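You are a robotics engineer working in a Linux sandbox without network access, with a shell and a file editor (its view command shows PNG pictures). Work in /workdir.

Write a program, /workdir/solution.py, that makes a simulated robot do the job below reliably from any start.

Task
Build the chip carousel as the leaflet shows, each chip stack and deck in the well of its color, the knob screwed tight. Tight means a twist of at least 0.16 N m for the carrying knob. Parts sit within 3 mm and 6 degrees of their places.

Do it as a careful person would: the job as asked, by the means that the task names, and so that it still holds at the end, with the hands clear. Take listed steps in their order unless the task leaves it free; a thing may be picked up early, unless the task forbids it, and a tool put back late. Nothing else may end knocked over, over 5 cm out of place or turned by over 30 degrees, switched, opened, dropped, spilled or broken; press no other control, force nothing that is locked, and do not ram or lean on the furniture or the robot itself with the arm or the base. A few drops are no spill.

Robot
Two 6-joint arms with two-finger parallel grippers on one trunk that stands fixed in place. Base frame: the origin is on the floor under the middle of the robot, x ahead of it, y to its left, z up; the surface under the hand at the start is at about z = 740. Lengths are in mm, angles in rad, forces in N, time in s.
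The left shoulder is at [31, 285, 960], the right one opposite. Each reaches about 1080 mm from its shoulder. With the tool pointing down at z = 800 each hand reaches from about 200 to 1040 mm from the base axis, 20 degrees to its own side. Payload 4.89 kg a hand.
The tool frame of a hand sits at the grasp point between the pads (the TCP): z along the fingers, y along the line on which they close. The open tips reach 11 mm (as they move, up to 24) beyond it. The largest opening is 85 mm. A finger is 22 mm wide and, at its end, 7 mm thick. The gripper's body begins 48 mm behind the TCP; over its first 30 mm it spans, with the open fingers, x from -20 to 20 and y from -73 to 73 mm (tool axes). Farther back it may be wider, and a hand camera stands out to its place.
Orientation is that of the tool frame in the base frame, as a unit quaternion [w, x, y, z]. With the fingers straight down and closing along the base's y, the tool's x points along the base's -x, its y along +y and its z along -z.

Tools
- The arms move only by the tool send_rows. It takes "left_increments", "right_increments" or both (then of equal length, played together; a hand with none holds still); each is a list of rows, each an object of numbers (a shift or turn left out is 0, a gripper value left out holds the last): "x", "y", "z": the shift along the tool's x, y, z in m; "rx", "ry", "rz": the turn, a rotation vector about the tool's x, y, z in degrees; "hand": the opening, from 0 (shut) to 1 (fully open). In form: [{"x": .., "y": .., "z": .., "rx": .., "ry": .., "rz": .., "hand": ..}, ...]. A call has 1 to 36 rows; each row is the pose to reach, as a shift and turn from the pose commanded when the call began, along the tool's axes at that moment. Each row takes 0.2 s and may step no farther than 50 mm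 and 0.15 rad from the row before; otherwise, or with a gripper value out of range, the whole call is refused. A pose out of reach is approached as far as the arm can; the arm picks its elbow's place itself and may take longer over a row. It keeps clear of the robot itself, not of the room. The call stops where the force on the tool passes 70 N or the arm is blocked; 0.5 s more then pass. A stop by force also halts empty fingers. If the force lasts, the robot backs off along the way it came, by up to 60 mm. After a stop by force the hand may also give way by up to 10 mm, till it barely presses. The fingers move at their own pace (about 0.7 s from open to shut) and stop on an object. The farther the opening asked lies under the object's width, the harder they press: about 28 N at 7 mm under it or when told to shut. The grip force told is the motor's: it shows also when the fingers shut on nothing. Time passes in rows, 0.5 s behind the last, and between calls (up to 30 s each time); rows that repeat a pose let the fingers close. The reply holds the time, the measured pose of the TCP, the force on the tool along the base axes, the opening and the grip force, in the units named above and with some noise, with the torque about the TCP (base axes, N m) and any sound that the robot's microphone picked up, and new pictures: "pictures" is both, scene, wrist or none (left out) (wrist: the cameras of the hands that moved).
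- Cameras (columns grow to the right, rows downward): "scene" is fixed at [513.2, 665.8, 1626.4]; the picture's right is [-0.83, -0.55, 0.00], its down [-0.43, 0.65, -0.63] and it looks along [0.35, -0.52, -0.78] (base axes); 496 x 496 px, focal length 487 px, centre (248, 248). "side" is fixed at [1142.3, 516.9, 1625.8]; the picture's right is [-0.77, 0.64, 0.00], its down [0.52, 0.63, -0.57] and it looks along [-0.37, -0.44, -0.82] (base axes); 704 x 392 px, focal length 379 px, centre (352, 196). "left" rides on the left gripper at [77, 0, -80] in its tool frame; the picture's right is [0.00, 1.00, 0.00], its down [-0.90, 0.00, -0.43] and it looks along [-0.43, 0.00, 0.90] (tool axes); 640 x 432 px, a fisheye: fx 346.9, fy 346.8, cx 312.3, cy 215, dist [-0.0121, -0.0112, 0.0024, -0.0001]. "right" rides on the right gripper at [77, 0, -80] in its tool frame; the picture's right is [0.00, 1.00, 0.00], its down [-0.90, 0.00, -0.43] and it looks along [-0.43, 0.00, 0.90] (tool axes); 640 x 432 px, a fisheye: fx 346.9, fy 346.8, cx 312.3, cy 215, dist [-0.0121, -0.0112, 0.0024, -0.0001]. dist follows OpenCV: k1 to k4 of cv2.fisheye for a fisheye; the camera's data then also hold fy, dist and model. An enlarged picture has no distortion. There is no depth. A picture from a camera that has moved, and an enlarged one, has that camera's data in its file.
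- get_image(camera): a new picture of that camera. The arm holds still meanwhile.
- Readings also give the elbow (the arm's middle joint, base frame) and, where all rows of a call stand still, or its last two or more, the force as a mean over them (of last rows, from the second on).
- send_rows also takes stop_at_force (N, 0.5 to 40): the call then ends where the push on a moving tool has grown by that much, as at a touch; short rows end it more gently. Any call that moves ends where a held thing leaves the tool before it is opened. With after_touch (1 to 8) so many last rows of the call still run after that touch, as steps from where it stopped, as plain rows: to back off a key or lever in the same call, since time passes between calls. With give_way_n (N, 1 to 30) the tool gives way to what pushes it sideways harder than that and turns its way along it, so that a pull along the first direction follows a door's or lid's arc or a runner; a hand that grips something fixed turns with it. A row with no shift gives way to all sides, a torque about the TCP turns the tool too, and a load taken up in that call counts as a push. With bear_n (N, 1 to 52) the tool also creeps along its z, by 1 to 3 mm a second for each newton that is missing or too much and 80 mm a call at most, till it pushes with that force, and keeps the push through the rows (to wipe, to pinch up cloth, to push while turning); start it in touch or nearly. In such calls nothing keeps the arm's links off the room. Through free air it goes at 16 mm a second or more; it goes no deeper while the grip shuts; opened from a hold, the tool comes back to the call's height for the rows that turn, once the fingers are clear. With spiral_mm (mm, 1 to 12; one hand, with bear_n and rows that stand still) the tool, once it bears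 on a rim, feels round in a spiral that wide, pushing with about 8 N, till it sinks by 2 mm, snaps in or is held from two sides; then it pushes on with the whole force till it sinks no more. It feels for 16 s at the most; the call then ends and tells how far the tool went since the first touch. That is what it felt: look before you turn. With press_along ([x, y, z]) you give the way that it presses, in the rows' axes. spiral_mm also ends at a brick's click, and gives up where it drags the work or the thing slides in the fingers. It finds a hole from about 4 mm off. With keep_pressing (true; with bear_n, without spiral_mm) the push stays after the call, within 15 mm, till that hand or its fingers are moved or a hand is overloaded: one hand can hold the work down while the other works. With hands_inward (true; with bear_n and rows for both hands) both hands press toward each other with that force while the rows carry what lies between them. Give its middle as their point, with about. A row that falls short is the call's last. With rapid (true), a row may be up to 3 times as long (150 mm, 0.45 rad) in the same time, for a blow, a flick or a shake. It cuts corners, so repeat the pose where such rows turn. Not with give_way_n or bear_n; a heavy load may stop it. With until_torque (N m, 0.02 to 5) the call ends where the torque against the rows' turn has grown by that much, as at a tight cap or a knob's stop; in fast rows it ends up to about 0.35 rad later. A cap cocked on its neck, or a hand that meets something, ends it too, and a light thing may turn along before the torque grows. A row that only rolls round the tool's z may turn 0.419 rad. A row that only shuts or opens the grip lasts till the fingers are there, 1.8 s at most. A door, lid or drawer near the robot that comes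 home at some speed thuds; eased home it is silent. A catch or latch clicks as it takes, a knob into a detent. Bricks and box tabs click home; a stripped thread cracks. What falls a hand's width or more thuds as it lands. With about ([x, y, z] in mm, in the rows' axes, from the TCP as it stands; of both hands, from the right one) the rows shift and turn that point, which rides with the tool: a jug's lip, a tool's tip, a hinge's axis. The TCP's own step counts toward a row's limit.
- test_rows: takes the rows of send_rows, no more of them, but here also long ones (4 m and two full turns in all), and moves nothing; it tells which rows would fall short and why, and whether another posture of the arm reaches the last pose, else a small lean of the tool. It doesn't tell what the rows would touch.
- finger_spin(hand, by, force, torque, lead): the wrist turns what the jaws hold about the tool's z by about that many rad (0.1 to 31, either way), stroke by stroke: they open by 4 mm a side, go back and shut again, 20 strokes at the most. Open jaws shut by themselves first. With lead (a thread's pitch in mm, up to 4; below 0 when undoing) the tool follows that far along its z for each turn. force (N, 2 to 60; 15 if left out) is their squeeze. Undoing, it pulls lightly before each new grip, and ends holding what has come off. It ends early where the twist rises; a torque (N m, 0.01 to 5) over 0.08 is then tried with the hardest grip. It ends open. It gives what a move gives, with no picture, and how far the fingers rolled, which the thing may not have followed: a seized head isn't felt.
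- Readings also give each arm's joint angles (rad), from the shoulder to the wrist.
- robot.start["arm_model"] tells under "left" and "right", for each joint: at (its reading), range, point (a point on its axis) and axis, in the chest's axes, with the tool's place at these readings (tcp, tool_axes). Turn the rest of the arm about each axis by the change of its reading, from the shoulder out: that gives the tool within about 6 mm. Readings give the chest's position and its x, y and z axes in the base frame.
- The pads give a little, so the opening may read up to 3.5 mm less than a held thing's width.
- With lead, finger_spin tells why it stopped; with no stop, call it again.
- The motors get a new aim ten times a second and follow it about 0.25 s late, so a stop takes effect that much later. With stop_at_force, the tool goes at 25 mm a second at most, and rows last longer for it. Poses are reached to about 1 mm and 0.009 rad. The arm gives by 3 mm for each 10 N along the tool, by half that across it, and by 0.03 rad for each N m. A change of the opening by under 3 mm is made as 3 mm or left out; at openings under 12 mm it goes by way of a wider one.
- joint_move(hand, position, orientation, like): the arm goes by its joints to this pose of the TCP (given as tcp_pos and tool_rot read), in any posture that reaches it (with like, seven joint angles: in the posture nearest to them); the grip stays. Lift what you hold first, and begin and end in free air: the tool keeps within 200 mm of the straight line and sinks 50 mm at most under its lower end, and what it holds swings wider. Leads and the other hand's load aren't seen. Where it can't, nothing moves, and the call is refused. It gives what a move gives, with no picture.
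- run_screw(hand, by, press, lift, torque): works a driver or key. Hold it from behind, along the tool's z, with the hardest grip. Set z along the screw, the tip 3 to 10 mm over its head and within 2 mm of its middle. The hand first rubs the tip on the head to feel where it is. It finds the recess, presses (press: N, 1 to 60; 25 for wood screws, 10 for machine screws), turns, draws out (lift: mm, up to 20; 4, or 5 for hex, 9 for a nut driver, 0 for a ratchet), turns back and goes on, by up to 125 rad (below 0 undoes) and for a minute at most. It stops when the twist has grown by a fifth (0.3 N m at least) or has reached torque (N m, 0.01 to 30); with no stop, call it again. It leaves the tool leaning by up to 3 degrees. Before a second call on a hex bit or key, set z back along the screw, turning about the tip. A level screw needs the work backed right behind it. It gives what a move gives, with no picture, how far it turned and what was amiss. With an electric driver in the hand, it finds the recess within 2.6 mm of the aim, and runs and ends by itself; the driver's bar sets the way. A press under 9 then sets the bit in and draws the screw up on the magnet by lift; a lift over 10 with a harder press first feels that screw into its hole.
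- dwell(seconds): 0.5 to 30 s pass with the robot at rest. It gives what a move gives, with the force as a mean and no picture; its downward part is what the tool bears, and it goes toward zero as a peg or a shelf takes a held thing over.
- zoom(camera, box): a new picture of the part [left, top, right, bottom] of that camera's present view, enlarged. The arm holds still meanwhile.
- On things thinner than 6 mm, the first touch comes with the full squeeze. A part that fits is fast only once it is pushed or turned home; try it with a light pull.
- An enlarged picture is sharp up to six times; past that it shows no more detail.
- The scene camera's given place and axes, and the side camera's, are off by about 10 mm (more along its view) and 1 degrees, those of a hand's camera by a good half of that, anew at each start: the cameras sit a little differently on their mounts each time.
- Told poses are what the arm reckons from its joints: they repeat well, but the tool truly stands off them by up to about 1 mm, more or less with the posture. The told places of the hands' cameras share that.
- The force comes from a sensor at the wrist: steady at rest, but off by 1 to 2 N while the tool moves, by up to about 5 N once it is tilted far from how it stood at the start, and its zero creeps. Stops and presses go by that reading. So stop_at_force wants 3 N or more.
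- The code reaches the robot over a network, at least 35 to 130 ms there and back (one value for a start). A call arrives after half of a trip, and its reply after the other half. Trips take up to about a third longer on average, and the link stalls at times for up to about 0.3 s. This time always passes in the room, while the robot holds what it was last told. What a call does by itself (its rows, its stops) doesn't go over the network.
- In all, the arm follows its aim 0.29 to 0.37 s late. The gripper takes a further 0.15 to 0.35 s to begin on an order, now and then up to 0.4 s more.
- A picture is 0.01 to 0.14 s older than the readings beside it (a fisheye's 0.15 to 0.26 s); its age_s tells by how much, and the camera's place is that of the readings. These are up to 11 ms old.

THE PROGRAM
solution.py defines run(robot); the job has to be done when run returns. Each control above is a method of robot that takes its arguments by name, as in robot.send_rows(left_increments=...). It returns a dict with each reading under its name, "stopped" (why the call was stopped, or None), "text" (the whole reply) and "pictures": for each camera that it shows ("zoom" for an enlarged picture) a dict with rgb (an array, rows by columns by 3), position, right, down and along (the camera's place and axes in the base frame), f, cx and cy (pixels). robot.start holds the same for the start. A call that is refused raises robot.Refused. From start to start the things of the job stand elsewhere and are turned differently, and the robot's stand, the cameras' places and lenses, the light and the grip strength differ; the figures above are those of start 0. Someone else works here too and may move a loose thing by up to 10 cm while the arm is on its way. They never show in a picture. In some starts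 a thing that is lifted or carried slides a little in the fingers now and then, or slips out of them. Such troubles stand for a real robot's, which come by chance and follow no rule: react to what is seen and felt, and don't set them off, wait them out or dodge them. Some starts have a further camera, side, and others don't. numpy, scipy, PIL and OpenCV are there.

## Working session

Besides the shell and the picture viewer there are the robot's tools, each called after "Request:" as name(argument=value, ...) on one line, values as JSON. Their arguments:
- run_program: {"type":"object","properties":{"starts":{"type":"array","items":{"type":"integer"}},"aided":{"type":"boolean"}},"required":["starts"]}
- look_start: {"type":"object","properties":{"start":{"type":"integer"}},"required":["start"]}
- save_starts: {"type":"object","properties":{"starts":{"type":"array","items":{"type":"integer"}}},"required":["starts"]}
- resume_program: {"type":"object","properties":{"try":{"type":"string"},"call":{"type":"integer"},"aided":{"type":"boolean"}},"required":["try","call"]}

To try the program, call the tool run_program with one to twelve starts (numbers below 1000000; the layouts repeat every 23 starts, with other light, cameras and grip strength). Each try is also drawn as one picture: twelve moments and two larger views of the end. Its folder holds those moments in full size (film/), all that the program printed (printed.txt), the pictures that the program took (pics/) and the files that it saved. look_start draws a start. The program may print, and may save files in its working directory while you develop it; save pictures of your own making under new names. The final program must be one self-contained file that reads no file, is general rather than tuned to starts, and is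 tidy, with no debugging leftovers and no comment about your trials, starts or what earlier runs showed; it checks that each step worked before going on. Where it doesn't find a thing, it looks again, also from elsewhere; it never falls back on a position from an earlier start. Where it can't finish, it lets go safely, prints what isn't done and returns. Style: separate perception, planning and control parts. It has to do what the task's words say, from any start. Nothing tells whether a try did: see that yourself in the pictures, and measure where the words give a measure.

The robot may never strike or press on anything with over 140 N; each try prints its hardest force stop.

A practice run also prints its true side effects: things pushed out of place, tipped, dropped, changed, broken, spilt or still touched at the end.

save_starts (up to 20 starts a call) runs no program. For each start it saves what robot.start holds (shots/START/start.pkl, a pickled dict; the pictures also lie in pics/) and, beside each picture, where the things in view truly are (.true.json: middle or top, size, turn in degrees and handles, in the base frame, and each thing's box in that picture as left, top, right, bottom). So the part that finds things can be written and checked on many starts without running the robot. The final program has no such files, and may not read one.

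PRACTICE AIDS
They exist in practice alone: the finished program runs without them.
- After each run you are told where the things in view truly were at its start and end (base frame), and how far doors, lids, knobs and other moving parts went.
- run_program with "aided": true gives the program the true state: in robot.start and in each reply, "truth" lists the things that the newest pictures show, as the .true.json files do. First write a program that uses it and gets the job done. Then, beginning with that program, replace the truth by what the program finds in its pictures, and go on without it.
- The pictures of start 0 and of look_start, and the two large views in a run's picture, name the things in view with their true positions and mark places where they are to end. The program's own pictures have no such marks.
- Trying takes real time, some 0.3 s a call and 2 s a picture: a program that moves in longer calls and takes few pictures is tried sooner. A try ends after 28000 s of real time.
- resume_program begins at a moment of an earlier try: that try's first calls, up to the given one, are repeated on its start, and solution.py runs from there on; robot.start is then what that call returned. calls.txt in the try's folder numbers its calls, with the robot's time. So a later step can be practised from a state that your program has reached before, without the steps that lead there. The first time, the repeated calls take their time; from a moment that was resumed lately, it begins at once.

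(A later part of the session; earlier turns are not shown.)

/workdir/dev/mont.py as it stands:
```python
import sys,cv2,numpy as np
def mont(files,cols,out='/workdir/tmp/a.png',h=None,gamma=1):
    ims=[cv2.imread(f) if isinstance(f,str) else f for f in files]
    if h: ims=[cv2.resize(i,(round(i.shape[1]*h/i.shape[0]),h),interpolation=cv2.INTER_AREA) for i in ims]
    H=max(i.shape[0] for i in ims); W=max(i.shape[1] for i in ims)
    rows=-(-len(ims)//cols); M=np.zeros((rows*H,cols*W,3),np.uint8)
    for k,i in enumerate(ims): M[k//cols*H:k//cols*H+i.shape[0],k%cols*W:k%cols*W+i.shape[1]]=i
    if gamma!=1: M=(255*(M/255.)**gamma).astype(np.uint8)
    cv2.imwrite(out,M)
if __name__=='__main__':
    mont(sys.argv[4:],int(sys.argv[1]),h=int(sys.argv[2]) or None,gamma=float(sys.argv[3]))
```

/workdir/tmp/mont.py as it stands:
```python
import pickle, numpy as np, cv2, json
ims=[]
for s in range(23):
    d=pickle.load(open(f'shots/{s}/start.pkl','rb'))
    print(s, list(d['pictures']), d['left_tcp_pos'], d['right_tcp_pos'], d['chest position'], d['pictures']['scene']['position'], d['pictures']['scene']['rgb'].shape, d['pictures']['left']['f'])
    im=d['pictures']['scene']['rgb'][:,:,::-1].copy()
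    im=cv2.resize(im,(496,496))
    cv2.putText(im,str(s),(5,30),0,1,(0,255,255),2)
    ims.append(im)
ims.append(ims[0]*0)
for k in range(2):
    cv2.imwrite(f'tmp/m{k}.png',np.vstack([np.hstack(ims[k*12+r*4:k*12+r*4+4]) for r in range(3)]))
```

Request:
run_program(starts=[96,108,109,110,111,112,113,114,115,116,117,118])

```text
start 96: the program ran to its end; ended at 1144 s after 515 calls; force stops 0; side effects: none; picture: runs/014_start96/film.png
truly, at the start (base frame, mm): carousel foot middle [755.0, 200.0, 818.0], turned -90.0 degrees; ball race middle [910.0, 170.0, 745.0], turned -90.0 degrees; chip stack middle [595.0, -115.0, 760.0], turned -104.0 degrees; chip stack middle [582.0, 218.0, 760.0], turned -43.0 degrees; chip stack middle [921.0, 73.0, 760.0], turned 29.0 degrees; chip stack middle [803.0, 45.0, 760.0], turned 77.0 degrees; chip stack middle [532.0, 31.0, 760.0], turned -135.0 degrees; chip stack middle [729.0, -73.0, 760.0], turned 133.0 degrees; card deck middle [692.0, 74.0, 785.0], turned 23.0 degrees; card deck middle [883.0, -39.0, 785.0], turned -97.0 degrees; chip drum middle [695.0, 425.0, 790.0], turned 79.0 degrees; deck cover middle [888.0, 358.0, 748.0], turned -93.0 degrees; carrying knob middle [693.0, -167.0, 753.0], turned 122.0 degrees
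truly, at the end (base frame, mm): carousel foot middle [754.0, 200.0, 818.0], turned -90.0 degrees; ball race middle [754.0, 200.0, 763.0], turned -31.0 degrees; chip stack middle [793.0, 263.0, 815.0], turned -137.0 degrees; chip stack middle [719.0, 265.0, 815.0], turned -31.0 degrees; chip stack middle [681.0, 202.0, 815.0], turned -7.0 degrees; chip stack middle [717.0, 137.0, 815.0], turned 38.0 degrees; chip stack middle [790.0, 135.0, 815.0], turned 149.0 degrees; chip stack middle [828.0, 199.0, 815.0], turned 179.0 degrees; card deck middle [780.0, 185.0, 819.0], turned 59.0 degrees; card deck middle [730.0, 215.0, 819.0], turned -121.0 degrees; chip drum middle [755.0, 200.0, 818.0], turned 59.0 degrees; deck cover middle [754.0, 200.0, 876.0], turned -90.0 degrees; carrying knob middle [754.0, 200.0, 898.0], turned 149.0 degrees
The carousel is built and its knob is tight.
calls 515 cpu 100

start 108: the program ran to its end; ended at 1048 s after 471 calls; force stops 0; side effects: none; picture: runs/014_start108/film.png
truly, at the start (base frame, mm): carousel foot middle [633.0, 247.0, 818.0], turned 13.0 degrees; ball race middle [571.0, 43.0, 745.0], turned -96.0 degrees; chip stack middle [671.0, -52.0, 760.0], turned -30.0 degrees; chip stack middle [595.0, -208.0, 760.0], turned -95.0 degrees; chip stack middle [450.0, 19.0, 760.0], turned -13.0 degrees; chip stack middle [869.0, 223.0, 760.0], turned 116.0 degrees; chip stack middle [786.0, -66.0, 760.0], turned 129.0 degrees; chip stack middle [685.0, 79.0, 760.0], turned -143.0 degrees; card deck middle [842.0, 88.0, 785.0], turned -127.0 degrees; card deck middle [543.0, -70.0, 785.0], turned -129.0 degrees; chip drum middle [707.0, 523.0, 790.0], turned -6.0 degrees; deck cover middle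 [860.0, 335.0, 748.0], turned -90.0 degrees; carrying knob middle [775.0, 73.0, 753.0], turned 71.0 degrees; leaflet middle [1044.0, 236.0, 873.0], turned -93.0 degrees
truly, at the end (base frame, mm): carousel foot middle [633.0, 247.0, 818.0], turned 13.0 degrees; ball race middle [633.0, 247.0, 763.0], turned -66.0 degrees; chip stack middle [698.0, 210.0, 815.0], turned 165.0 degrees; chip stack middle [698.0, 285.0, 815.0], turned -121.0 degrees; chip stack middle [634.0, 322.0, 815.0], turned -120.0 degrees; chip stack middle [570.0, 285.0, 815.0], turned 174.0 degrees; chip stack middle [570.0, 211.0, 815.0], turned -167.0 degrees; chip stack middle [633.0, 174.0, 815.0], turned -61.0 degrees; card deck middle [619.0, 223.0, 819.0], turned -30.0 degrees; card deck middle [648.0, 273.0, 819.0], turned -30.0 degrees; chip drum middle [633.0, 248.0, 818.0], turned -30.0 degrees; deck cover middle [633.0, 247.0, 876.0], turned -90.0 degrees; carrying knob middle [633.0, 247.0, 898.0], turned 94.0 degrees
The carousel is built and its knob is tight.
calls 471 cpu 89

start 109: the program ran to its end; ended at 661 s after 374 calls; force stops 0; side effects: cc deck red is still touched; picture: runs/014_start109/film.png
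truly, at the start (base frame, mm): carousel foot middle [805.0, 250.0, 818.0], turned -90.0 degrees; ball race middle [707.0, 440.0, 745.0], turned 61.0 degrees; chip stack middle [875.0, 101.0, 760.0], turned -46.0 degrees; chip stack middle [985.0, 55.0, 760.0], turned -42.0 degrees; chip stack middle [734.0, 91.0, 760.0], turned 28.0 degrees; chip stack middle [790.0, 1.0, 760.0], turned -130.0 degrees; chip stack middle [697.0, -72.0, 760.0], turned -73.0 degrees; chip stack middle [611.0, 196.0, 760.0], turned 4.0 degrees; card deck middle [1062.0, -70.0, 785.0], turned 178.0 degrees; card deck middle [608.0, 37.0, 785.0], turned 107.0 degrees; chip drum middle [837.0, 617.0, 790.0], turned 176.0 degrees; deck cover middle [971.0, 380.0, 748.0], turned -86.0 degrees; carrying knob middle [876.0, -168.0, 753.0], turned -174.0 degrees
truly, at the end (base frame, mm): carousel foot middle [805.0, 250.0, 818.0], turned -90.0 degrees; ball race middle [806.0, 250.0, 763.0], turned 46.0 degrees; chip stack middle [875.0, 101.0, 760.0], turned -46.0 degrees; chip stack middle [985.0, 55.0, 760.0], turned -42.0 degrees; chip stack middle [734.0, 91.0, 760.0], turned 28.0 degrees; chip stack middle [790.0, 1.0, 760.0], turned -130.0 degrees; chip stack middle [697.0, -72.0, 760.0], turned -73.0 degrees; chip stack middle [611.0, 196.0, 760.0], turned 4.0 degrees; card deck middle [1001.0, -113.0, 810.0], turned -151.0 degrees; card deck middle [791.0, 226.0, 819.0], turned 150.0 degrees; chip drum middle [805.0, 250.0, 818.0], turned 150.0 degrees; deck cover middle [971.0, 380.0, 748.0], turned -86.0 degrees; carrying knob middle [876.0, -168.0, 753.0], turned -174.0 degrees; leaflet middle [1153.0, 251.0, 873.0], turned -91.0 degrees
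red deck: something lies in the way on the table
red deck: something lies in the way on the table
red deck: something lies in the way on the table
red deck: something lies in the way on the table
red deck: something lies in the way on the table
red deck: something lies in the way on the table
red deck: something lies in the way on the table
red deck: something lies in the way on the table
red deck: something lies in the way on the table
red deck: something lies in the way on the table
Stopped: something lies in the way on the table
Not done: red deck, white stack, red stack, blue stack, green stack, yellow stack, black stack, cover, knob
calls 374 cpu 54

start 110: the program ran to its end; ended at 1123 s after 495 calls; force stops 0; side effects: none; picture: runs/014_start110/film.png
truly, at the start (base frame, mm): carousel foot middle [749.0, 203.0, 818.0], turned -89.0 degrees; ball race middle [589.0, 276.0, 745.0], turned 153.0 degrees; chip stack middle [747.0, 50.0, 760.0], turned -33.0 degrees; chip stack middle [956.0, -12.0, 760.0], turned 41.0 degrees; chip stack middle [931.0, -137.0, 760.0], turned 12.0 degrees; chip stack middle [970.0, 119.0, 760.0], turned -34.0 degrees; chip stack middle [698.0, -187.0, 760.0], turned 18.0 degrees; chip stack middle [882.0, 188.0, 760.0], turned 138.0 degrees; card deck middle [548.0, -43.0, 785.0], turned -26.0 degrees; card deck middle [867.0, 8.0, 785.0], turned -103.0 degrees; chip drum middle [694.0, 462.0, 790.0], turned 95.0 degrees; deck cover middle [926.0, 347.0, 748.0], turned -78.0 degrees; carrying knob middle [893.0, 93.0, 753.0], turned -176.0 degrees
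truly, at the end (base frame, mm): carousel foot middle [749.0, 203.0, 818.0], turned -89.0 degrees; ball race middle [749.0, 204.0, 763.0], turned 152.0 degrees; chip stack middle [753.0, 278.0, 815.0], turned 103.0 degrees; chip stack middle [688.0, 243.0, 815.0], turned -48.0 degrees; chip stack middle [683.0, 170.0, 815.0], turned -149.0 degrees; chip stack middle [745.0, 131.0, 815.0], turned 126.0 degrees; chip stack middle [812.0, 163.0, 815.0], turned -153.0 degrees; chip stack middle [815.0, 238.0, 815.0], turned -8.0 degrees; card deck middle [779.0, 203.0, 819.0], turned 87.0 degrees; card deck middle [721.0, 205.0, 819.0], turned -93.0 degrees; chip drum middle [750.0, 204.0, 818.0], turned 87.0 degrees; deck cover middle [749.0, 203.0, 876.0], turned -81.0 degrees; carrying knob middle [749.0, 203.0, 898.0], turned -176.0 degrees
The carousel is built and its knob is tight.
calls 495 cpu 92

start 111: the program ran to its end; ended at 1121 s after 494 calls; force stops 0; side effects: none; picture: runs/014_start111/film.png
truly, at the start (base frame, mm): carousel foot middle [737.0, 259.0, 818.0], turned -93.0 degrees; ball race middle [587.0, 249.0, 745.0], turned -151.0 degrees; chip stack middle [723.0, 13.0, 760.0], turned 6.0 degrees; chip stack middle [662.0, -135.0, 760.0], turned 124.0 degrees; chip stack middle [906.0, 285.0, 760.0], turned 83.0 degrees; chip stack middle [564.0, 41.0, 760.0], turned 62.0 degrees; chip stack middle [814.0, -14.0, 760.0], turned -136.0 degrees; chip stack middle [937.0, -36.0, 760.0], turned -119.0 degrees; card deck middle [885.0, -131.0, 785.0], turned -134.0 degrees; card deck middle [930.0, 205.0, 785.0], turned 81.0 degrees; chip drum middle [699.0, 510.0, 790.0], turned -82.0 degrees; deck cover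 middle [919.0, 410.0, 748.0], turned -79.0 degrees; carrying knob middle [872.0, 88.0, 753.0], turned -65.0 degrees
truly, at the end (base frame, mm): carousel foot middle [737.0, 259.0, 818.0], turned -93.0 degrees; ball race middle [737.0, 259.0, 763.0], turned -150.0 degrees; chip stack middle [718.0, 188.0, 815.0], turned -120.0 degrees; chip stack middle [789.0, 206.0, 815.0], turned 165.0 degrees; chip stack middle [809.0, 278.0, 815.0], turned -6.0 degrees; chip stack middle [757.0, 331.0, 815.0], turned 60.0 degrees; chip stack middle [685.0, 312.0, 815.0], turned -150.0 degrees; chip stack middle [666.0, 241.0, 815.0], turned -45.0 degrees; card deck middle [709.0, 266.0, 819.0], turned -105.0 degrees; card deck middle [766.0, 252.0, 819.0], turned 75.0 degrees; chip drum middle [737.0, 259.0, 818.0], turned -105.0 degrees; deck cover middle [737.0, 259.0, 876.0], turned -91.0 degrees; carrying knob middle [737.0, 259.0, 898.0], turned -45.0 degrees
The carousel is built and its knob is tight.
calls 494 cpu 96

start 112: the program ran to its end; ended at 663 s after 392 calls; force stops 0; side effects: cc deck red is still touched; picture: runs/014_start112/film.png
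truly, at the start (base frame, mm): carousel foot middle [805.0, 200.0, 818.0], turned -90.0 degrees; ball race middle [641.0, 299.0, 745.0], turned -81.0 degrees; chip stack middle [615.0, 188.0, 760.0], turned -133.0 degrees; chip stack middle [958.0, 59.0, 760.0], turned -133.0 degrees; chip stack middle [712.0, -3.0, 760.0], turned 43.0 degrees; chip stack middle [848.0, -5.0, 760.0], turned 126.0 degrees; chip stack middle [732.0, -190.0, 760.0], turned 119.0 degrees; chip stack middle [911.0, 342.0, 760.0], turned -31.0 degrees; card deck middle [898.0, -120.0, 785.0], turned 32.0 degrees; card deck middle [857.0, 70.0, 785.0], turned 16.0 degrees; chip drum middle [711.0, 512.0, 790.0], turned 138.0 degrees; deck cover middle [966.0, 481.0, 748.0], turned 171.0 degrees; carrying knob middle [949.0, 170.0, 753.0], turned -55.0 degrees
truly, at the end (base frame, mm): carousel foot middle [805.0, 200.0, 818.0], turned -90.0 degrees; ball race middle [805.0, 200.0, 763.0], turned -95.0 degrees; chip stack middle [615.0, 188.0, 760.0], turned -133.0 degrees; chip stack middle [958.0, 59.0, 760.0], turned -133.0 degrees; chip stack middle [712.0, -3.0, 760.0], turned 43.0 degrees; chip stack middle [848.0, -5.0, 760.0], turned 126.0 degrees; chip stack middle [732.0, -190.0, 760.0], turned 119.0 degrees; chip stack middle [911.0, 342.0, 760.0], turned -31.0 degrees; card deck middle [899.0, -114.0, 812.0], turned 46.0 degrees; card deck middle [783.0, 181.0, 819.0], turned 131.0 degrees; chip drum middle [804.0, 200.0, 818.0], turned 131.0 degrees; deck cover middle [966.0, 481.0, 748.0], turned 171.0 degrees; carrying knob middle [949.0, 170.0, 753.0], turned -55.0 degrees; leaflet middle [1151.0, 123.0, 873.0], turned -91.0 degrees
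red deck: something lies in the way on the table
red deck: something lies in the way on the table
red deck: something lies in the way on the table
red deck: something lies in the way on the table
red deck: something lies in the way on the table
red deck: something lies in the way on the table
red deck: something lies in the way on the table
red deck: something lies in the way on the table
red deck: something lies in the way on the table
red deck: something lies in the way on the table
Stopped: something lies in the way on the table
Not done: red deck, white stack, red stack, blue stack, green stack, yellow stack, black stack, cover, knob
calls 392 cpu 56

start 113: the program ran to its end; ended at 1009 s after 521 calls; force stops 0; side effects: none; picture: runs/014_start113/film.png
truly, at the start (base frame, mm): carousel foot middle [755.0, 100.0, 818.0], turned -90.0 degrees; ball race middle [596.0, 267.0, 745.0], turned 71.0 degrees; chip stack middle [767.0, -179.0, 760.0], turned -54.0 degrees; chip stack middle [592.0, 122.0, 760.0], turned -117.0 degrees; chip stack middle [938.0, -93.0, 760.0], turned -152.0 degrees; chip stack middle [642.0, -241.0, 760.0], turned -143.0 degrees; chip stack middle [559.0, 33.0, 760.0], turned 86.0 degrees; chip stack middle [772.0, -73.0, 760.0], turned -64.0 degrees; card deck middle [867.0, -141.0, 785.0], turned -147.0 degrees; card deck middle [597.0, -38.0, 785.0], turned 154.0 degrees; chip drum middle [672.0, 458.0, 790.0], turned -57.0 degrees; deck cover middle [896.0, 260.0, 748.0], turned -85.0 degrees; carrying knob middle [899.0, 46.0, 753.0], turned -30.0 degrees
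truly, at the end (base frame, mm): carousel foot middle [755.0, 100.0, 818.0], turned -90.0 degrees; ball race middle [755.0, 100.0, 763.0], turned 71.0 degrees; chip stack middle [750.0, 27.0, 815.0], turned 141.0 degrees; chip stack middle [816.0, 58.0, 815.0], turned 158.0 degrees; chip stack middle [822.0, 133.0, 815.0], turned -149.0 degrees; chip stack middle [760.0, 173.0, 815.0], turned -49.0 degrees; chip stack middle [694.0, 141.0, 815.0], turned 160.0 degrees; chip stack middle [689.0, 67.0, 815.0], turned -170.0 degrees; card deck middle [727.0, 102.0, 819.0], turned -94.0 degrees; card deck middle [784.0, 98.0, 819.0], turned -94.0 degrees; chip drum middle [755.0, 100.0, 818.0], turned -94.0 degrees; deck cover middle [755.0, 100.0, 876.0], turned -108.0 degrees; carrying knob middle [952.0, 238.0, 753.0], turned 93.0 degrees
knob: it slipped out of the fingers
Stopped: the knob doesn't get tight
Not done: knob
calls 521 cpu 90

start 114: the program ran to its end; ended at 1369 s after 554 calls; force stops 0; side effects: none; picture: runs/014_start114/film.png
truly, at the start (base frame, mm): carousel foot middle [630.0, 77.0, 818.0], turned -89.0 degrees; ball race middle [666.0, 275.0, 745.0], turned -108.0 degrees; chip stack middle [786.0, -132.0, 760.0], turned 36.0 degrees; chip stack middle [771.0, -258.0, 760.0], turned -1.0 degrees; chip stack middle [673.0, -85.0, 760.0], turned 40.0 degrees; chip stack middle [485.0, -228.0, 760.0], turned -70.0 degrees; chip stack middle [909.0, -207.0, 760.0], turned -102.0 degrees; chip stack middle [878.0, -5.0, 760.0], turned 20.0 degrees; card deck middle [683.0, -183.0, 785.0], turned 127.0 degrees; card deck middle [473.0, -67.0, 785.0], turned 45.0 degrees; chip drum middle [693.0, 460.0,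 790.0], turned 98.0 degrees; deck cover middle [841.0, 206.0, 748.0], turned 26.0 degrees; carrying knob middle [702.0, 202.0, 753.0], turned -79.0 degrees
truly, at the end (base frame, mm): carousel foot middle [630.0, 77.0, 818.0], turned -89.0 degrees; ball race middle [630.0, 77.0, 763.0], turned -124.0 degrees; chip stack middle [668.0, 142.0, 815.0], turned -107.0 degrees; chip stack middle [595.0, 142.0, 815.0], turned -167.0 degrees; chip stack middle [557.0, 77.0, 815.0], turned -151.0 degrees; chip stack middle [594.0, 13.0, 815.0], turned -135.0 degrees; chip stack middle [668.0, 13.0, 815.0], turned 1.0 degrees; chip stack middle [705.0, 77.0, 815.0], turned -153.0 degrees; card deck middle [657.0, 63.0, 819.0], turned 60.0 degrees; card deck middle [606.0, 92.0, 819.0], turned 60.0 degrees; chip drum middle [631.0, 77.0, 818.0], turned 60.0 degrees; deck cover middle [631.0, 77.0, 876.0], turned 12.0 degrees; carrying knob middle [630.0, 77.0, 898.0], turned -179.0 degrees
white stack: the cover isn't where it was
white stack: the cover isn't where it was
The carousel is built and its knob is tight.
calls 554 cpu 104

start 115: the program ran to its end; ended at 1196 s after 530 calls; force stops 0; side effects: none; picture: runs/014_start115/film.png
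truly, at the start (base frame, mm): carousel foot middle [805.0, 100.0, 818.0], turned -90.0 degrees; ball race middle [591.0, 155.0, 745.0], turned 1.0 degrees; chip stack middle [602.0, -98.0, 760.0], turned 26.0 degrees; chip stack middle [633.0, 2.0, 760.0], turned 173.0 degrees; chip stack middle [726.0, -221.0, 760.0], turned -70.0 degrees; chip stack middle [668.0, 127.0, 760.0], turned -154.0 degrees; chip stack middle [749.0, -97.0, 760.0], turned 146.0 degrees; chip stack middle [930.0, -158.0, 760.0], turned -159.0 degrees; card deck middle [912.0, -56.0, 785.0], turned 61.0 degrees; card deck middle [932.0, -282.0, 785.0], turned -145.0 degrees; chip drum middle [709.0, 412.0, 790.0], turned 149.0 degrees; deck cover middle [936.0, 280.0, 748.0], turned -77.0 degrees; carrying knob middle [954.0, 123.0, 753.0], turned -128.0 degrees
truly, at the end (base frame, mm): carousel foot middle [805.0, 100.0, 818.0], turned -90.0 degrees; ball race middle [805.0, 100.0, 763.0], turned -15.0 degrees; chip stack middle [768.0, 164.0, 815.0], turned 134.0 degrees; chip stack middle [732.0, 100.0, 815.0], turned 0.0 degrees; chip stack middle [769.0, 37.0, 815.0], turned -105.0 degrees; chip stack middle [843.0, 36.0, 815.0], turned -9.0 degrees; chip stack middle [880.0, 101.0, 815.0], turned 162.0 degrees; chip stack middle [842.0, 164.0, 815.0], turned -65.0 degrees; card deck middle [831.0, 115.0, 819.0], turned 120.0 degrees; card deck middle [780.0, 86.0, 819.0], turned -60.0 degrees; chip drum middle [805.0, 100.0, 818.0], turned 120.0 degrees; deck cover middle [805.0, 100.0, 876.0], turned -92.0 degrees; carrying knob middle [805.0, 100.0, 898.0], turned -61.0 degrees
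The carousel is built and its knob is tight.
calls 530 cpu 90

start 116: the program ran to its end; ended at 1139 s after 479 calls; force stops 0; side effects: none; picture: runs/014_start116/film.png
truly, at the start (base frame, mm): carousel foot middle [705.0, 50.0, 818.0], turned -90.0 degrees; ball race middle [587.0, 228.0, 745.0], turned 169.0 degrees; chip stack middle [512.0, 30.0, 760.0], turned -14.0 degrees; chip stack middle [866.0, 51.0, 760.0], turned 169.0 degrees; chip stack middle [840.0, -277.0, 760.0], turned 117.0 degrees; chip stack middle [870.0, -117.0, 760.0], turned 44.0 degrees; chip stack middle [650.0, -184.0, 760.0], turned -9.0 degrees; chip stack middle [531.0, -215.0, 760.0], turned -127.0 degrees; card deck middle [580.0, -108.0, 785.0], turned -3.0 degrees; card deck middle [681.0, -273.0, 785.0], turned 52.0 degrees; chip drum middle [665.0, 436.0, 790.0], turned 35.0 degrees; deck cover middle [838.0, 218.0, 748.0], turned -94.0 degrees; carrying knob middle [671.0, 193.0, 753.0], turned 170.0 degrees
truly, at the end (base frame, mm): carousel foot middle [705.0, 50.0, 818.0], turned -90.0 degrees; chip stack middle [779.0, 49.0, 815.0], turned 164.0 degrees; chip stack middle [743.0, 113.0, 815.0], turned -151.0 degrees; chip stack middle [669.0, 114.0, 815.0], turned -153.0 degrees; chip stack middle [632.0, 51.0, 815.0], turned -151.0 degrees; chip stack middle [668.0, -14.0, 815.0], turned 74.0 degrees; chip stack middle [742.0, -15.0, 815.0], turned -165.0 degrees; card deck middle [706.0, 20.0, 819.0], turned -1.0 degrees; card deck middle [706.0, 78.0, 819.0], turned -1.0 degrees; chip drum middle [705.0, 50.0, 818.0], turned -1.0 degrees; deck cover middle [705.0, 49.0, 876.0], turned -107.0 degrees; carrying knob middle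 [705.0, 50.0, 898.0], turned -154.0 degrees
The carousel is built and its knob is tight.
calls 479 cpu 85

start 117: the program ran to its end; ended at 1200 s after 495 calls; force stops 0; side effects: none; picture: runs/014_start117/film.png
truly, at the start (base frame, mm): carousel foot middle [505.0, -47.0, 818.0], turned -39.0 degrees; ball race middle [477.0, 166.0, 745.0], turned -151.0 degrees; chip stack middle [689.0, -71.0, 760.0], turned 29.0 degrees; chip stack middle [424.0, -256.0, 760.0], turned -50.0 degrees; chip stack middle [771.0, -9.0, 760.0], turned -173.0 degrees; chip stack middle [573.0, -354.0, 760.0], turned -48.0 degrees; chip stack middle [702.0, -217.0, 760.0], turned 22.0 degrees; chip stack middle [797.0, -110.0, 760.0], turned 70.0 degrees; card deck middle [519.0, -231.0, 785.0], turned -88.0 degrees; card deck middle [883.0, -265.0, 785.0], turned 120.0 degrees; chip drum middle [537.0, 450.0, 790.0], turned -32.0 degrees; deck cover middle [771.0, 176.0, 748.0], turned -82.0 degrees; carrying knob middle [555.0, 259.0, 753.0], turned -124.0 degrees; leaflet middle [957.0, 55.0, 873.0], turned -90.0 degrees
truly, at the end (base frame, mm): carousel foot middle [505.0, -47.0, 818.0], turned -39.0 degrees; ball race middle [506.0, -48.0, 763.0], turned 164.0 degrees; chip stack middle [526.0, -119.0, 815.0], turned 166.0 degrees; chip stack middle [578.0, -66.0, 815.0], turned -165.0 degrees; chip stack middle [558.0, 5.0, 815.0], turned 31.0 degrees; chip stack middle [486.0, 23.0, 815.0], turned -14.0 degrees; chip stack middle [435.0, -30.0, 815.0], turned -44.0 degrees; chip stack middle [454.0, -101.0, 815.0], turned 16.0 degrees; card deck middle [478.0, -56.0, 819.0], turned -74.0 degrees; card deck middle [534.0, -39.0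, 819.0], turned 106.0 degrees; chip drum middle [506.0, -48.0, 818.0], turned -74.0 degrees; deck cover middle [505.0, -47.0, 876.0], turned -96.0 degrees; carrying knob middle [505.0, -47.0, 898.0], turned -145.0 degrees
ball race: the ball race isn't where it was
The carousel is built and its knob is tight.
calls 495 cpu 94

start 118: the program ran to its end; ended at 1188 s after 509 calls; force stops 0; side effects: none; picture: runs/014_start118/film.png
truly, at the start (base frame, mm): carousel foot middle [738.0, 206.0, 818.0], turned -89.0 degrees; ball race middle [727.0, 364.0, 745.0], turned -94.0 degrees; chip stack middle [556.0, 3.0, 760.0], turned 44.0 degrees; chip stack middle [914.0, 10.0, 760.0], turned 82.0 degrees; chip stack middle [822.0, -174.0, 760.0], turned -150.0 degrees; chip stack middle [652.0, -172.0, 760.0], turned -50.0 degrees; chip stack middle [915.0, 181.0, 760.0], turned -53.0 degrees; chip stack middle [918.0, -82.0, 760.0], turned -101.0 degrees; card deck middle [782.0, 46.0, 785.0], turned -83.0 degrees; card deck middle [564.0, 249.0, 785.0], turned 170.0 degrees; chip drum middle [720.0, 567.0, 790.0], turned -77.0 degrees; deck cover middle [923.0, 364.0, 748.0], turned -170.0 degrees; carrying knob middle [895.0, 83.0, 753.0], turned 108.0 degrees
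truly, at the end (base frame, mm): carousel foot middle [738.0, 206.0, 818.0], turned -89.0 degrees; ball race middle [738.0, 207.0, 763.0], turned -94.0 degrees; chip stack middle [700.0, 141.0, 815.0], turned 45.0 degrees; chip stack middle [774.0, 141.0, 815.0], turned 6.0 degrees; chip stack middle [811.0, 206.0, 815.0], turned -150.0 degrees; chip stack middle [774.0, 270.0, 815.0], turned -135.0 degrees; chip stack middle [700.0, 269.0, 815.0], turned 174.0 degrees; chip stack middle [663.0, 205.0, 815.0], turned 9.0 degrees; card deck middle [712.0, 220.0, 819.0], turned -120.0 degrees; card deck middle [763.0, 191.0, 819.0], turned 60.0 degrees; chip drum middle [737.0, 206.0, 818.0], turned -120.0 degrees; deck cover middle [737.0, 206.0, 876.0], turned -170.0 degrees; carrying knob middle [738.0, 206.0, 898.0], turned 131.0 degrees
The carousel is built and its knob is tight.
calls 509 cpu 103
```

```bash
cd /workdir; for s in 109 112; do echo == $s; awk '/^INSTALL red deck/{p=1} p' runs/014_start$s/trace.txt | cut -c1-200 | head -36; done
```

```text
== 109
INSTALL red deck
INSPECT red deck
  127 t275.6 l send_r n15  at[936.1 -28.3 943. ] w73.9 F[-1.4  2.4  0.2] T[-25. -12. -11.] 
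  FIT#26 rest:inspect DECK s0.88 c285 at[1061.4  -69.3  785.7] d[-8.4  6.   0.1] r[ 0.   0.  -1.9] 
NEXT_TRANSFER red deck   
   -> right final=False cost3.8 w18 g(0, 0, 31) tilt50/50 to[623.4  40.5 785.6] 0.4s
PICK right red deck right
  129 t283.2 l send_r n30  at[ 450.1  499.2 1081.7] w73.9 F[ 1.1  0.  -0.3] T[ 1. 17.  2.] 
  130 t285.2 r send_r n1  at[ 449.  -499.1 1081.7] w33.3 F[-0.3 -0.1  0. ] T[ 1. -4.  1.] 
  131 t291.8 r send_r n29  at[1053.1  -68.7  886.6] w33.3 F[-3.5 -1.1  2.4] T[15. -3. 19.] 
  FIT#27 rest:measure DECK s0.55 c201 at[1061.   -65.4  785.6] d[-0.4  3.9 -0.1] r[0.  0.  2.7] 
  134 t293.6 r send_r n3  at[1052.9  -65.6  886.2] w33.3 F[-3.5 -0.9  2.7] T[11.  2. 13.] 
  135 t298.0 r send_r n18 {'stop_at_force': 4.0} at[1052.6  -65.5  825.4] w33.3 F[-3.5 -0.8  2.8] T[11.  4. 14.] 
  FIT#28 rest:measure DECK s0.75 c207 at[1061.1  -65.2  786. ] d[0.1 0.2 0.3] r[0.  0.  1.1] 
  137 t299.7 r send_r n3 {'stop_at_force': 4.0} at[1053.3  -65.2  823.2] w33.3 F[-3.7 -0.2  2.4] T[ 5. -2.  7.] 
  138 t301.3 r send_r n1  at[1053.3  -65.1  823.4] w18.9 F[-3.5 -0.5  2.6] T[ 8. -2. 10.] 
  139 t302.3 r send_r n1  at[1053.2  -65.1  823.4] w18.9 F[-3.7 -0.5  2.8] T[ 8.  0. 10.] 
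  140 t304.7 r send_r n8  at[1053.4  -64.9  886.2] w18.9 F[-3.7 -0.7  1. ] T[10. -8. 10.] 
SET_DOWN right 
  141 t310.1 r send_r n23  at[616.8  37.7 858.8] w18.9 F[-3.  -0.5  1. ] T[-5. -4. -6.] 
  GLANCE green_stack 0.76 262 280 fake 0.22
  GLANCE yellow_stack 0.81 226 207 fake 0.18
  GLANCE black_stack 0.85 258 237 fake 0.18
  FIT#29 held:measure_hold DECK s0.86 c83 at[622.9  44.  826.4] d[-0.9  2.3  5. ] r[ 1.  -0.6 -0.5] 
  144 t312.3 r send_r n3  at[618.   35.1 843.3] w18.9 F[-3.1 -0.5  0.9] T[-4. -7. -6.] 
  145 t314.3 r send_r n7 {'stop_at_force': 4.0} at[617.2  34.8 827.9] w18.9 F[-2.6 -0.1  2. ] T[-5. -4. -6.] stopped in row 7 (right hand): TOUCH
  146 t316.3 r send_r n6  at[617.6  35.1 853.2] w18.9 F[-3.2 -0.8  0. ] T[  4. -17.  -7.] 
  FIT#30 held:measure_hold DECK s0.85 c87 at[622.6  40.7 820.9] d[-0.5 -0.2  0.4] r[ 0.2 -0.5  0.1] 
  148 t318.0 r send_r n3  at[618.9  34.8 842.7] w18.9 F[-3.2 -0.7  0.7] T[ -1. -11.  -3.] 
  149 t320.0 r send_r n7 {'stop_at_force': 4.0} at[619.2  35.  827.8] w18.9 F[-3.2 -0.4  1.7] T[-2. -9. -7.] stopped in row 7 (right hand): TOUCH
  150 t322.0 r send_r n6  at[618.8  34.4 852.6] w18.9 F[-3.3 -0.9 -0.2] T[  5. -19.  -6.] 
  FIT#31 held:measure_hold DECK s0.85 c87 at[623.5  39.9 820.3] d[-0.1  0.   0. ] r[ 0.  -0.1  0.1] 
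  152 t323.7 r send_r n3  at[618.4  35.4 843.1] w18.9 F[-3.1 -1.1  1.2] T[ 1. -6.  0.] 
  153 t326.2 r send_r n7 {'stop_at_force': 4.0} at[618.6  35.6 827.7] w18.9 F[-2.9 -0.7  2.2] T[ 2. -9. -3.] stopped in row 7 (right hand): TOUCH
  154 t328.1 r send_r n6  at[619.   35.7 852.2] w18.9 F[-2.8 -0.8  0. ] T[  4. -13.  -4.] 
!! set_down something lies in the way on the table
== 112
INSTALL red deck
INSPECT red deck
  129 t275.2 l send_r n12  at[ 849.7 -102.8  917.5] w74.0 F[-0.7  0.6  0. ] T[-9. -8. -4.] 
  FIT#27 rest:inspect DECK s0.88 c285 at[ 898.2 -119.9  785.5] d[-0.8  0.6 -0.1] r[0.  0.  0.5] 
NEXT_TRANSFER red deck   
   -> right final=False cost1.9 w18 g(0, 0, 31) tilt20/20 to[659.4 351.3 785.6] 0.5s
PICK right red deck right
  131 t283.1 l send_r n32  at[ 449.6  499.1 1081.2] w74.0 F[-0.1  0.  -0.7] T[ 1. -2.  2.] 
  132 t285.0 r send_r n1  at[ 448.3 -498.1 1080.3] w32.9 F[0.2 0.1 0.6] T[-2.  1. -1.] 
  133 t290.7 r send_r n25  at[ 894.9 -121.9  886.1] w32.9 F[ 1.2 -0.3  1. ] T[ 1. 19.  2.] 
  GLANCE red_stack 0.74 173 331 fake 0.52
  GLANCE green_stack 0.82 262 252 fake 0.21
  GLANCE knob 0.83 57 418 fake 0.31
  FIT#28 rest:measure DECK s0.90 c129 at[ 898.5 -120.5  785.8] d[ 0.3 -0.5  0.3] r[ 0.   0.  -0.5] 
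  136 t292.7 r send_r n3  at[ 895.6 -122.8  886.2] w32.9 F[0.3 0.3 1. ] T[-7.  9. -3.] 
  137 t296.8 r send_r n17 {'stop_at_force': 4.0} at[ 895.3 -122.4  828.4] w32.9 F[-0.1  0.9  0.5] T[-13.   2.  -7.] 
  FIT#29 rest:measure DECK s0.95 c120 at[ 898.9 -120.7  784.9] d[ 0.4 -0.2 -0.9] r[ 0.   0.  -0.3] 
  139 t298.5 r send_r n4 {'stop_at_force': 4.0} at[ 895.3 -122.1  826.2] w32.9 F[-0.4 -0.2  0.7] T[ 2. -2. -3.] 
  140 t300.0 r send_r n1  at[ 895.3 -122.2  826.3] w19.2 F[-0.6 -0.5  0.9] T[ 5. -2. -3.] 
  141 t300.9 r send_r n1  at[ 895.3 -122.2  826.3] w19.2 F[-0.6 -0.5  1. ] T[ 6. -2. -2.] 
  142 t303.0 r send_r n7  at[ 895.6 -122.4  885.7] w19.2 F[ 0.4 -0.1 -0.1] T[ 0.  9. -2.] 
SET_DOWN right 
  143 t308.6 r send_r n24  at[656.  348.1 861.7] w18.9 F[ 0.4 -0.5  0.1] T[ 4. 10.  1.] 
  GLANCE black_stack 0.76 228 363 fake 0.53
  FIT#30 held:measure_hold DECK s0.79 c108 at[659.2 351.4 822.5] d[0.6 0.4 2.2] r[ 1.1 -0.9 -0. ] 
  146 t310.3 r send_r n3  at[656.6 348.8 850. ] w18.9 F[ 0.3 -0.1  0.8] T[-4.  9.  0.] 
  147 t312.4 r send_r n7 {'stop_at_force': 4.0} at[656.8 349.3 832.8] w18.9 F[ 0.8 -0.2  0.7] T[-2. 15.  3.] 
  148 t313.9 r send_r n17 {'stop_at_force': 4.0} at[656.9 349.2 832.7] w18.9 F[0.6 0.2 1.8] T[-1. 10.  1.] stopped in row 5 (right hand): TOUCH
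  149 t315.9 r send_r n6  at[657.1 349.  859.3] w18.9 F[ 0.  -0.2 -0.2] T[ 1.  1. -3.] 
  FIT#31 held:measure_hold DECK s0.79 c109 at[659.5 351.3 820.3] d[-0.2 -0.1  0.3] r[ 0.1 -0.2  0.2] 
  151 t317.4 r send_r n3  at[656.8 348.6 849.7] w18.9 F[ 0.4  0.  -1. ] T[ 0.  5. -1.] 
  152 t319.5 r send_r n7 {'stop_at_force': 4.0} at[657.  348.8 832.9] w18.9 F[1.5 0.7 0. ] T[-11.  23.   1.] 
  153 t321.0 r send_r n18 {'stop_at_force': 4.0} at[657.  348.9 832.6] w18.9 F[0.7 0.1 1.5] T[-5. 13.  0.] stopped in row 5 (right hand): TOUCH
  154 t322.9 r send_r n6  at[657.1 348.9 859.4] w18.9 F[0.  0.4 0.2] T[-8.  3. -4.] 
  FIT#32 held:measure_hold DECK s0.79 c109 at[659.5 351.1 820.5] d[-0.1  0.   0.1] r[ 0.  -0.   0.2] 
  156 t324.4 r send_r n3  at[656.1 349.3 849.9] w18.9 F[ 0.2 -0.5 -0.4] T[7. 5. 0.] 
```

```bash
cd /workdir; awk '/^INSTALL knob/{p=1} p' runs/014_start113/trace.txt | cut -c1-220 | grep -v GLANCE| head -80
```

```text
INSTALL knob
INSPECT knob
  459 t885.6 l send_r n11  at[871.9  91.4 899.3] w45.1 F[0.1 0.5 0.8] T[-5.  2. -3.] 
  FIT#111 rest:inspect KNOB s0.75 c76 at[900.6  46.2 752.6] d[ 2.2  1.  -0.5] r[0. 0. 0.] 
NEXT_TRANSFER knob   
   -> left final=False cost1.5 w32 g(0, 0, 14) tilt10/10 to[888.1 256.4 740. ] 1.3s
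PICK left knob left
  461 t894.6 l send_r n34  at[898.3  47.8 820.3] w45.1 F[0.2 0.6 0.3] T[-8.  3. -3.] 
  FIT#112 rest:measure KNOB s0.80 c72 at[900.3  45.  753.3] d[-0.2 -1.2  0.7] r[0. 0. 0.] 
  464 t896.1 l send_r n3  at[898.6  46.9 821.5] w45.1 F[0.  0.5 0.1] T[-7.  2. -3.] 
  465 t899.8 l send_r n15 {'stop_at_force': 4.0} at[898.2  46.5 770.1] w45.1 F[-0.3  0.5  0.2] T[-6. -4.  0.] 
  FIT#113 rest:measure KNOB s0.79 c72 at[899.9  44.8 752.3] d[-0.4 -0.2 -1. ] r[0. 0. 0.] 
  467 t901.4 l send_r n4 {'stop_at_force': 4.0} at[897.8  45.3 767.9] w45.1 F[0.1 0.7 1. ] T[-8.  3. -2.] 
  468 t902.7 l send_r n1  at[897.8  45.4 768. ] w31.5 F[0.  1.  1.2] T[-9. -2. -2.] 
  469 t903.5 l send_r n1  at[897.8  45.4 768. ] w31.5 F[-0.1  1.   1.2] T[-7. -5.  0.] 
  470 t905.6 l send_r n7  at[897.6  45.3 820. ] w31.5 F[ 0.1  0.9 -1.2] T[-12.   1.  -4.] 
SET_DOWN left 
  471 t911.1 l send_r n24  at[890.1 257.7 804.1] w31.5 F[-0.4  0.9 -0.2] T[ -8. -10.   2.] 
  FIT#114 held:measure_hold KNOB s0.88 c60 at[888.7 257.3 788.1] d[ 0.2  0.5 -0.3] r[ 0.2 -0.2  0. ] 
  474 t912.6 l send_r n3  at[889.7 256.2 794.2] w31.5 F[-0.7  0.9 -0.2] T[ -8. -14.   3.] 
  475 t914.6 l send_r n7 {'stop_at_force': 4.0} at[889.6 256.4 776.8] w31.5 F[-0.5  0.9 -0.5] T[ -8. -10.   3.] 
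  476 t918.4 l send_r n17 {'stop_at_force': 4.0} at[889.8 256.9 767.7] w31.5 F[-0.5  1.3  1.4] T[-14. -13.   4.] stopped in row 16 (left hand): TOUCH
  477 t919.6 l send_r n1  at[889.8 256.8 767.7] w46.5 F[-0.3  0.9  0.9] T[-10.  -8.   4.] 
  478 t921.7 l send_r n7  at[889.7 256.7 821.3] w46.5 F[-0.4  0.5 -0.4] T[-5. -6.  2.] 
NEXT_TRANSFER knob   
   -> left final=True cost0.0 w32 g(0, 0, 14) tilt0/0 to[755.6  99.8 884.9] 0.1s
PICK left knob left
  479 t923.9 l send_r n7  at[887.4 256.5 820.6] w46.5 F[0.  1.1 0. ] T[-15.   0.  -1.] 
  FIT#115 rest:measure KNOB s0.67 c74 at[888.3 256.6 752.6] d[ 0.2  0.5 -0.4] r[0. 0. 0.] 
  482 t925.4 l send_r n3  at[888.7 256.9 820.6] w46.5 F[-0.2  1.  -0.2] T[-13.  -2.  -1.] 
  483 t929.2 l send_r n16 {'stop_at_force': 4.0} at[889.  256.9 768.2] w46.5 F[-0.6  1.1  0.3] T[-14.  -9.   0.] 
  FIT#116 rest:measure KNOB s0.74 c74 at[888.4 257.  752.3] d[ 0.1  0.4 -0.2] r[0. 0. 0.] 
  485 t930.9 l send_r n4 {'stop_at_force': 4.0} at[887.9 257.4 766.1] w46.5 F[-0.4  1.1  0.4] T[-13.  -6.   1.] 
  486 t932.9 l send_r n1  at[887.8 257.3 766.2] w31.1 F[-0.2  1.4  0.6] T[-16.  -2.   1.] 
  487 t933.8 l send_r n1  at[887.8 257.3 766.2] w31.1 F[0.1 1.2 0.4] T[-11.  -1.   0.] 
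  488 t935.5 l send_r n7  at[887.9 257.  820.6] w20.3 F[-0.4  1.4  0. ] T[-19.  -5.  -2.] stopped in row 7 (left hand): the held thing left the tool
!! pick it slipped out of the fingers
BACK_OFF
  489 t938.0 l send_r n9  at[888.1 256.7 870.9] w22.8 F[-0.2  0.8  0. ] T[-10.  -4.  -2.] 
FIND knob
  490 t939.5 l send_r n4  at[873.4 257.1 916. ] w22.8 F[ 0.   1.3 -0.2] T[-18.   0.  -4.] 
  IDENTIFY knob 1 (array([923.8, 276.1, 740. ]), array([0., 0., 1.]))
  FIT#117 find KNOB s0.00 c0 at[924.1 276.1 753. ] d[0. 0. 0.] r[0. 0. 0.] 
INSPECT knob
  492 t941.2 l send_r n4  at[909.2 275.8 908.1] w22.8 F[-0.2  1.2  0. ] T[-16.  -3.  -3.] 
  FIT#118 rest:inspect KNOB s0.61 c75 at[923.8 276.1 753.9] d[-0.3  0.   0.9] r[0. 0. 0.] 
NEXT_TRANSFER knob   
   -> left final=True cost0.4 w32 g(0, 0, 14) tilt0/0 to[755.6  99.8 884.9] 0.1s
PICK left knob left
  494 t943.7 l send_r n1  at[909.1 275.8 907.8] w47.6 F[-0.1  1.3  0. ] T[-19.  -1.  -3.] 
  495 t945.8 l send_r n7  at[924.  276.1 821.8] w47.6 F[0.  1.3 0.3] T[-16.   1.   0.] 
  FIT#119 rest:measure KNOB s0.63 c73 at[923.4 276.3 754.8] d[-0.5  0.2  0.9] r[0. 0. 0.] 
  498 t947.3 l send_r n3  at[922.6 276.8 822.9] w47.6 F[-0.1  1.2  0.6] T[-14.  -2.  -1.] 
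  499 t951.2 l send_r n16 {'stop_at_force': 4.0} at[922.8 276.6 770.6] w47.6 F[-0.2  1.4  0.8] T[-19.  -2.   0.] 
  FIT#120 rest:measure KNOB s0.57 c73 at[923.7 276.5 754.7] d[ 0.3  0.2 -0.1] r[0. 0. 0.] 
  501 t952.8 l send_r n4 {'stop_at_force': 4.0} at[923.5 275.5 768.5] w47.6 F[-0.3  1.2  0.4] T[-16.  -4.   0.] 
  502 t954.3 l send_r n1  at[923.5 275.5 768.6] w31.5 F[0.  0.9 0.5] T[-9. -2. -1.] 
  503 t955.1 l send_r n1  at[923.5 275.5 768.6] w31.5 F[0.1 1.2 0.4] T[-13.  -2.  -1.] 
  504 t957.2 l send_r n7  at[923.7 275.6 822.7] w31.5 F[-0.3  1.2 -1.6] T[-15.  -5.  -3.] 
SET_IN left 
  505 t960.5 l send_r n13  at[755.  100.4 947. ] w31.5 F[-0.2  1.4 -0.4] T[-18.  -2.  -1.] 
  FIT#121 rest:measure ASM s0.77 c825 at[755.9  99.9 817.3] d[ 0.3  0.2 -0.1] r[0.  0.  0.1] 
  FIT#122 held:measure_hold KNOB s0.89 c60 at[754.4 101.5 934.4] d[-0.3  1.   1.3] r[ 0.9  2.3 -0. ] 
  508 t962.7 l send_r n3  at[756.5  99.2 946.8] w31.5 F[-0.4  0.7 -0.7] T[-9. -5. -3.] 
  509 t964.3 l send_r n5 {'stop_at_force': 4.0} at[756.9  99.2 933.6] w31.5 F[-0.1  1.2 -0.2] T[-15.  -1.  -2.] 
  FIT#123 rest:measure ASM s0.76 c817 at[756.1  99.9 817.2] d[ 0.2 -0.  -0.1] r[0. 0. 0.] 
  FIT#124 held:measure_hold KNOB s0.78 c60 at[756.3 100.3 921.1] d[-0.5  0.2  0.1] r[-1.3 -3.8  0. ] 
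  512 t966.5 l send_r n3  at[757.7  98.8 928.9] w31.5 F[-0.4  0.9 -0.7] T[-12.  -6.   0.] 
SCREW left  
  513 t969.2 l send_r n22 {'stop_at_force': 4.0} at[757.9  98.4 924.1] w31.5 F[0.2 0.9 0.8] T[-18.  -4.  -1.] stopped in row 11 (left hand): TOUCH
  514 t991.1 l finger n0 {'hand': 'left', 'by': 31, 'torque': 0.25, 'lead': 1.25} at[757.4  99.4 921.3] w0.0 F[-0.4  1.   0.5] T[-12.  -7.   0.] the grip shut on nothing
    TEXT heard: thud | fingers rolled: 2.618 | strokes: 2 | stopped: the grip shut on nothing
  515 t993.3 l finger n0 {'hand': 'left', 'by': 31, 'torque': 0.25, 'lead': 1.25} at[757.4  99.4 921.3] w0.0 F[-0.6  1.4  0.5] T[-18. -10.   1.] the jaws are shut, and hold nothing
    TEXT fingers rolled: 0.0 | strokes: 0 | stopped: the jaws are shut, and hold nothing
  516 t995.4 l finger n0 {'hand': 'left', 'by': 31, 'torque': 0.25, 'lead': 1.25} at[757.4  99.4 921.3] w0.0 F[-0.5  1.1  0.5] T[-13.  -8.   0.] the jaws are shut, and hold nothing
    TEXT fingers rolled: 0.0 | strokes: 0 | stopped: the jaws are shut, and hold nothing
  517 t997.6 l finger n0 {'hand': 'left', 'by': 31, 'torque': 0.25, 'lead': 1.25} at[757.4  99.4 921.3] w0.0 F[-0.5  1.2  0.6] T[-15.  -8.   0.] the jaws are shut, and hold nothing
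    TEXT fingers rolled: 0.0 | strokes: 0 | stopped: the jaws are shut, and hold nothing
  518 t999.7 l finger n0 {'hand': 'left', 'by': 31, 'torque': 0.25, 'lead': 1.25} at[757.4  99.4 921.3] w0.0 F[-0.5  1.3  0.6] T[-17.  -9.  -1.] the jaws are shut, and hold nothing
    TEXT fingers rolled: 0.0 | strokes: 0 | stopped: the jaws are shut, and hold nothing
```

```bash
cd /workdir; R=runs/014_start; python3 dev/mont.py 4 400 1 ${R}109/fit02{7,8,9}.jpg ${R}109/fit030.jpg ${R}112/fit0{28,29,30,31}.jpg ${R}113/fit1{18,20,22,24}.jpg; grep -h 'calibrate\|->' ${R}109/trace.txt | head -3;  grep -h 'calibrate\|->' ${R}112/trace.txt | head -3
```

```text
   -> (True, [array([-0.,  0., -0.,  0.,  0., -0.]), array([ 7.7,  1.7,  9.4, -5.3,  2.2,  8.2])]) 9.1s
   -> (True, [array([-5.7,  5.6,  1.2, -0.3, -0.9, 19.7]), array([ 7.7,  1.7,  9.4, -5.3,  2.2,  8.2])]) 9.6s
   -> carousel[805.8 250.2 818. ]1 ball race[707.7 439.  744.7]1 drum[837.4 616.5 790. ]1 blue deck[608.4  35.8 785.6]1 red deck[1069.8  -75.3  785.6]1 white stack[876.5  99.9 759.1]0 red stack[985.8  54.5 759.1]0 blue stack[735.6  92.1 759.2]0 green stack[789.8   0.9 759.1]0 yellow stack[697.3 -75.2 759.2]0 black stack[611.3 194.9 759.2]0 cover[970.5 379.3 748.1]1 knob[ 876.  -169.5  752.9]1 32.7s
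   -> (True, [array([-0.,  0., -0.,  0.,  0., -0.]), array([-4.3,  3.7, -2. ,  0.6,  7.5,  0.5])]) 10.0s
   -> (True, [array([ 0.1, -3.2,  4.4, -6.6,  6.8, -2.6]), array([-4.3,  3.7, -2. ,  0.6,  7.5,  0.5])]) 9.7s
   -> carousel[805.  199.6 817.6]1 ball race[640.1 299.7 744.5]1 drum[709.4 513.1 789.9]1 blue deck[858.2  69.7 785.5]1 red deck[ 899.  -120.5  785.6]1 white stack[614.4 188.3 759.2]0 red stack[957.6  59.6 759.2]0 blue stack[712.9  -3.3 759.1]0 green stack[847.9  -4.7 759.2]0 yellow stack[ 732.4 -188.7  759.1]0 black stack[910.4 343.8 759.1]0 cover[964.8 481.1 747.9]1 knob[950.1 170.7 752.9]1 33.8s
```

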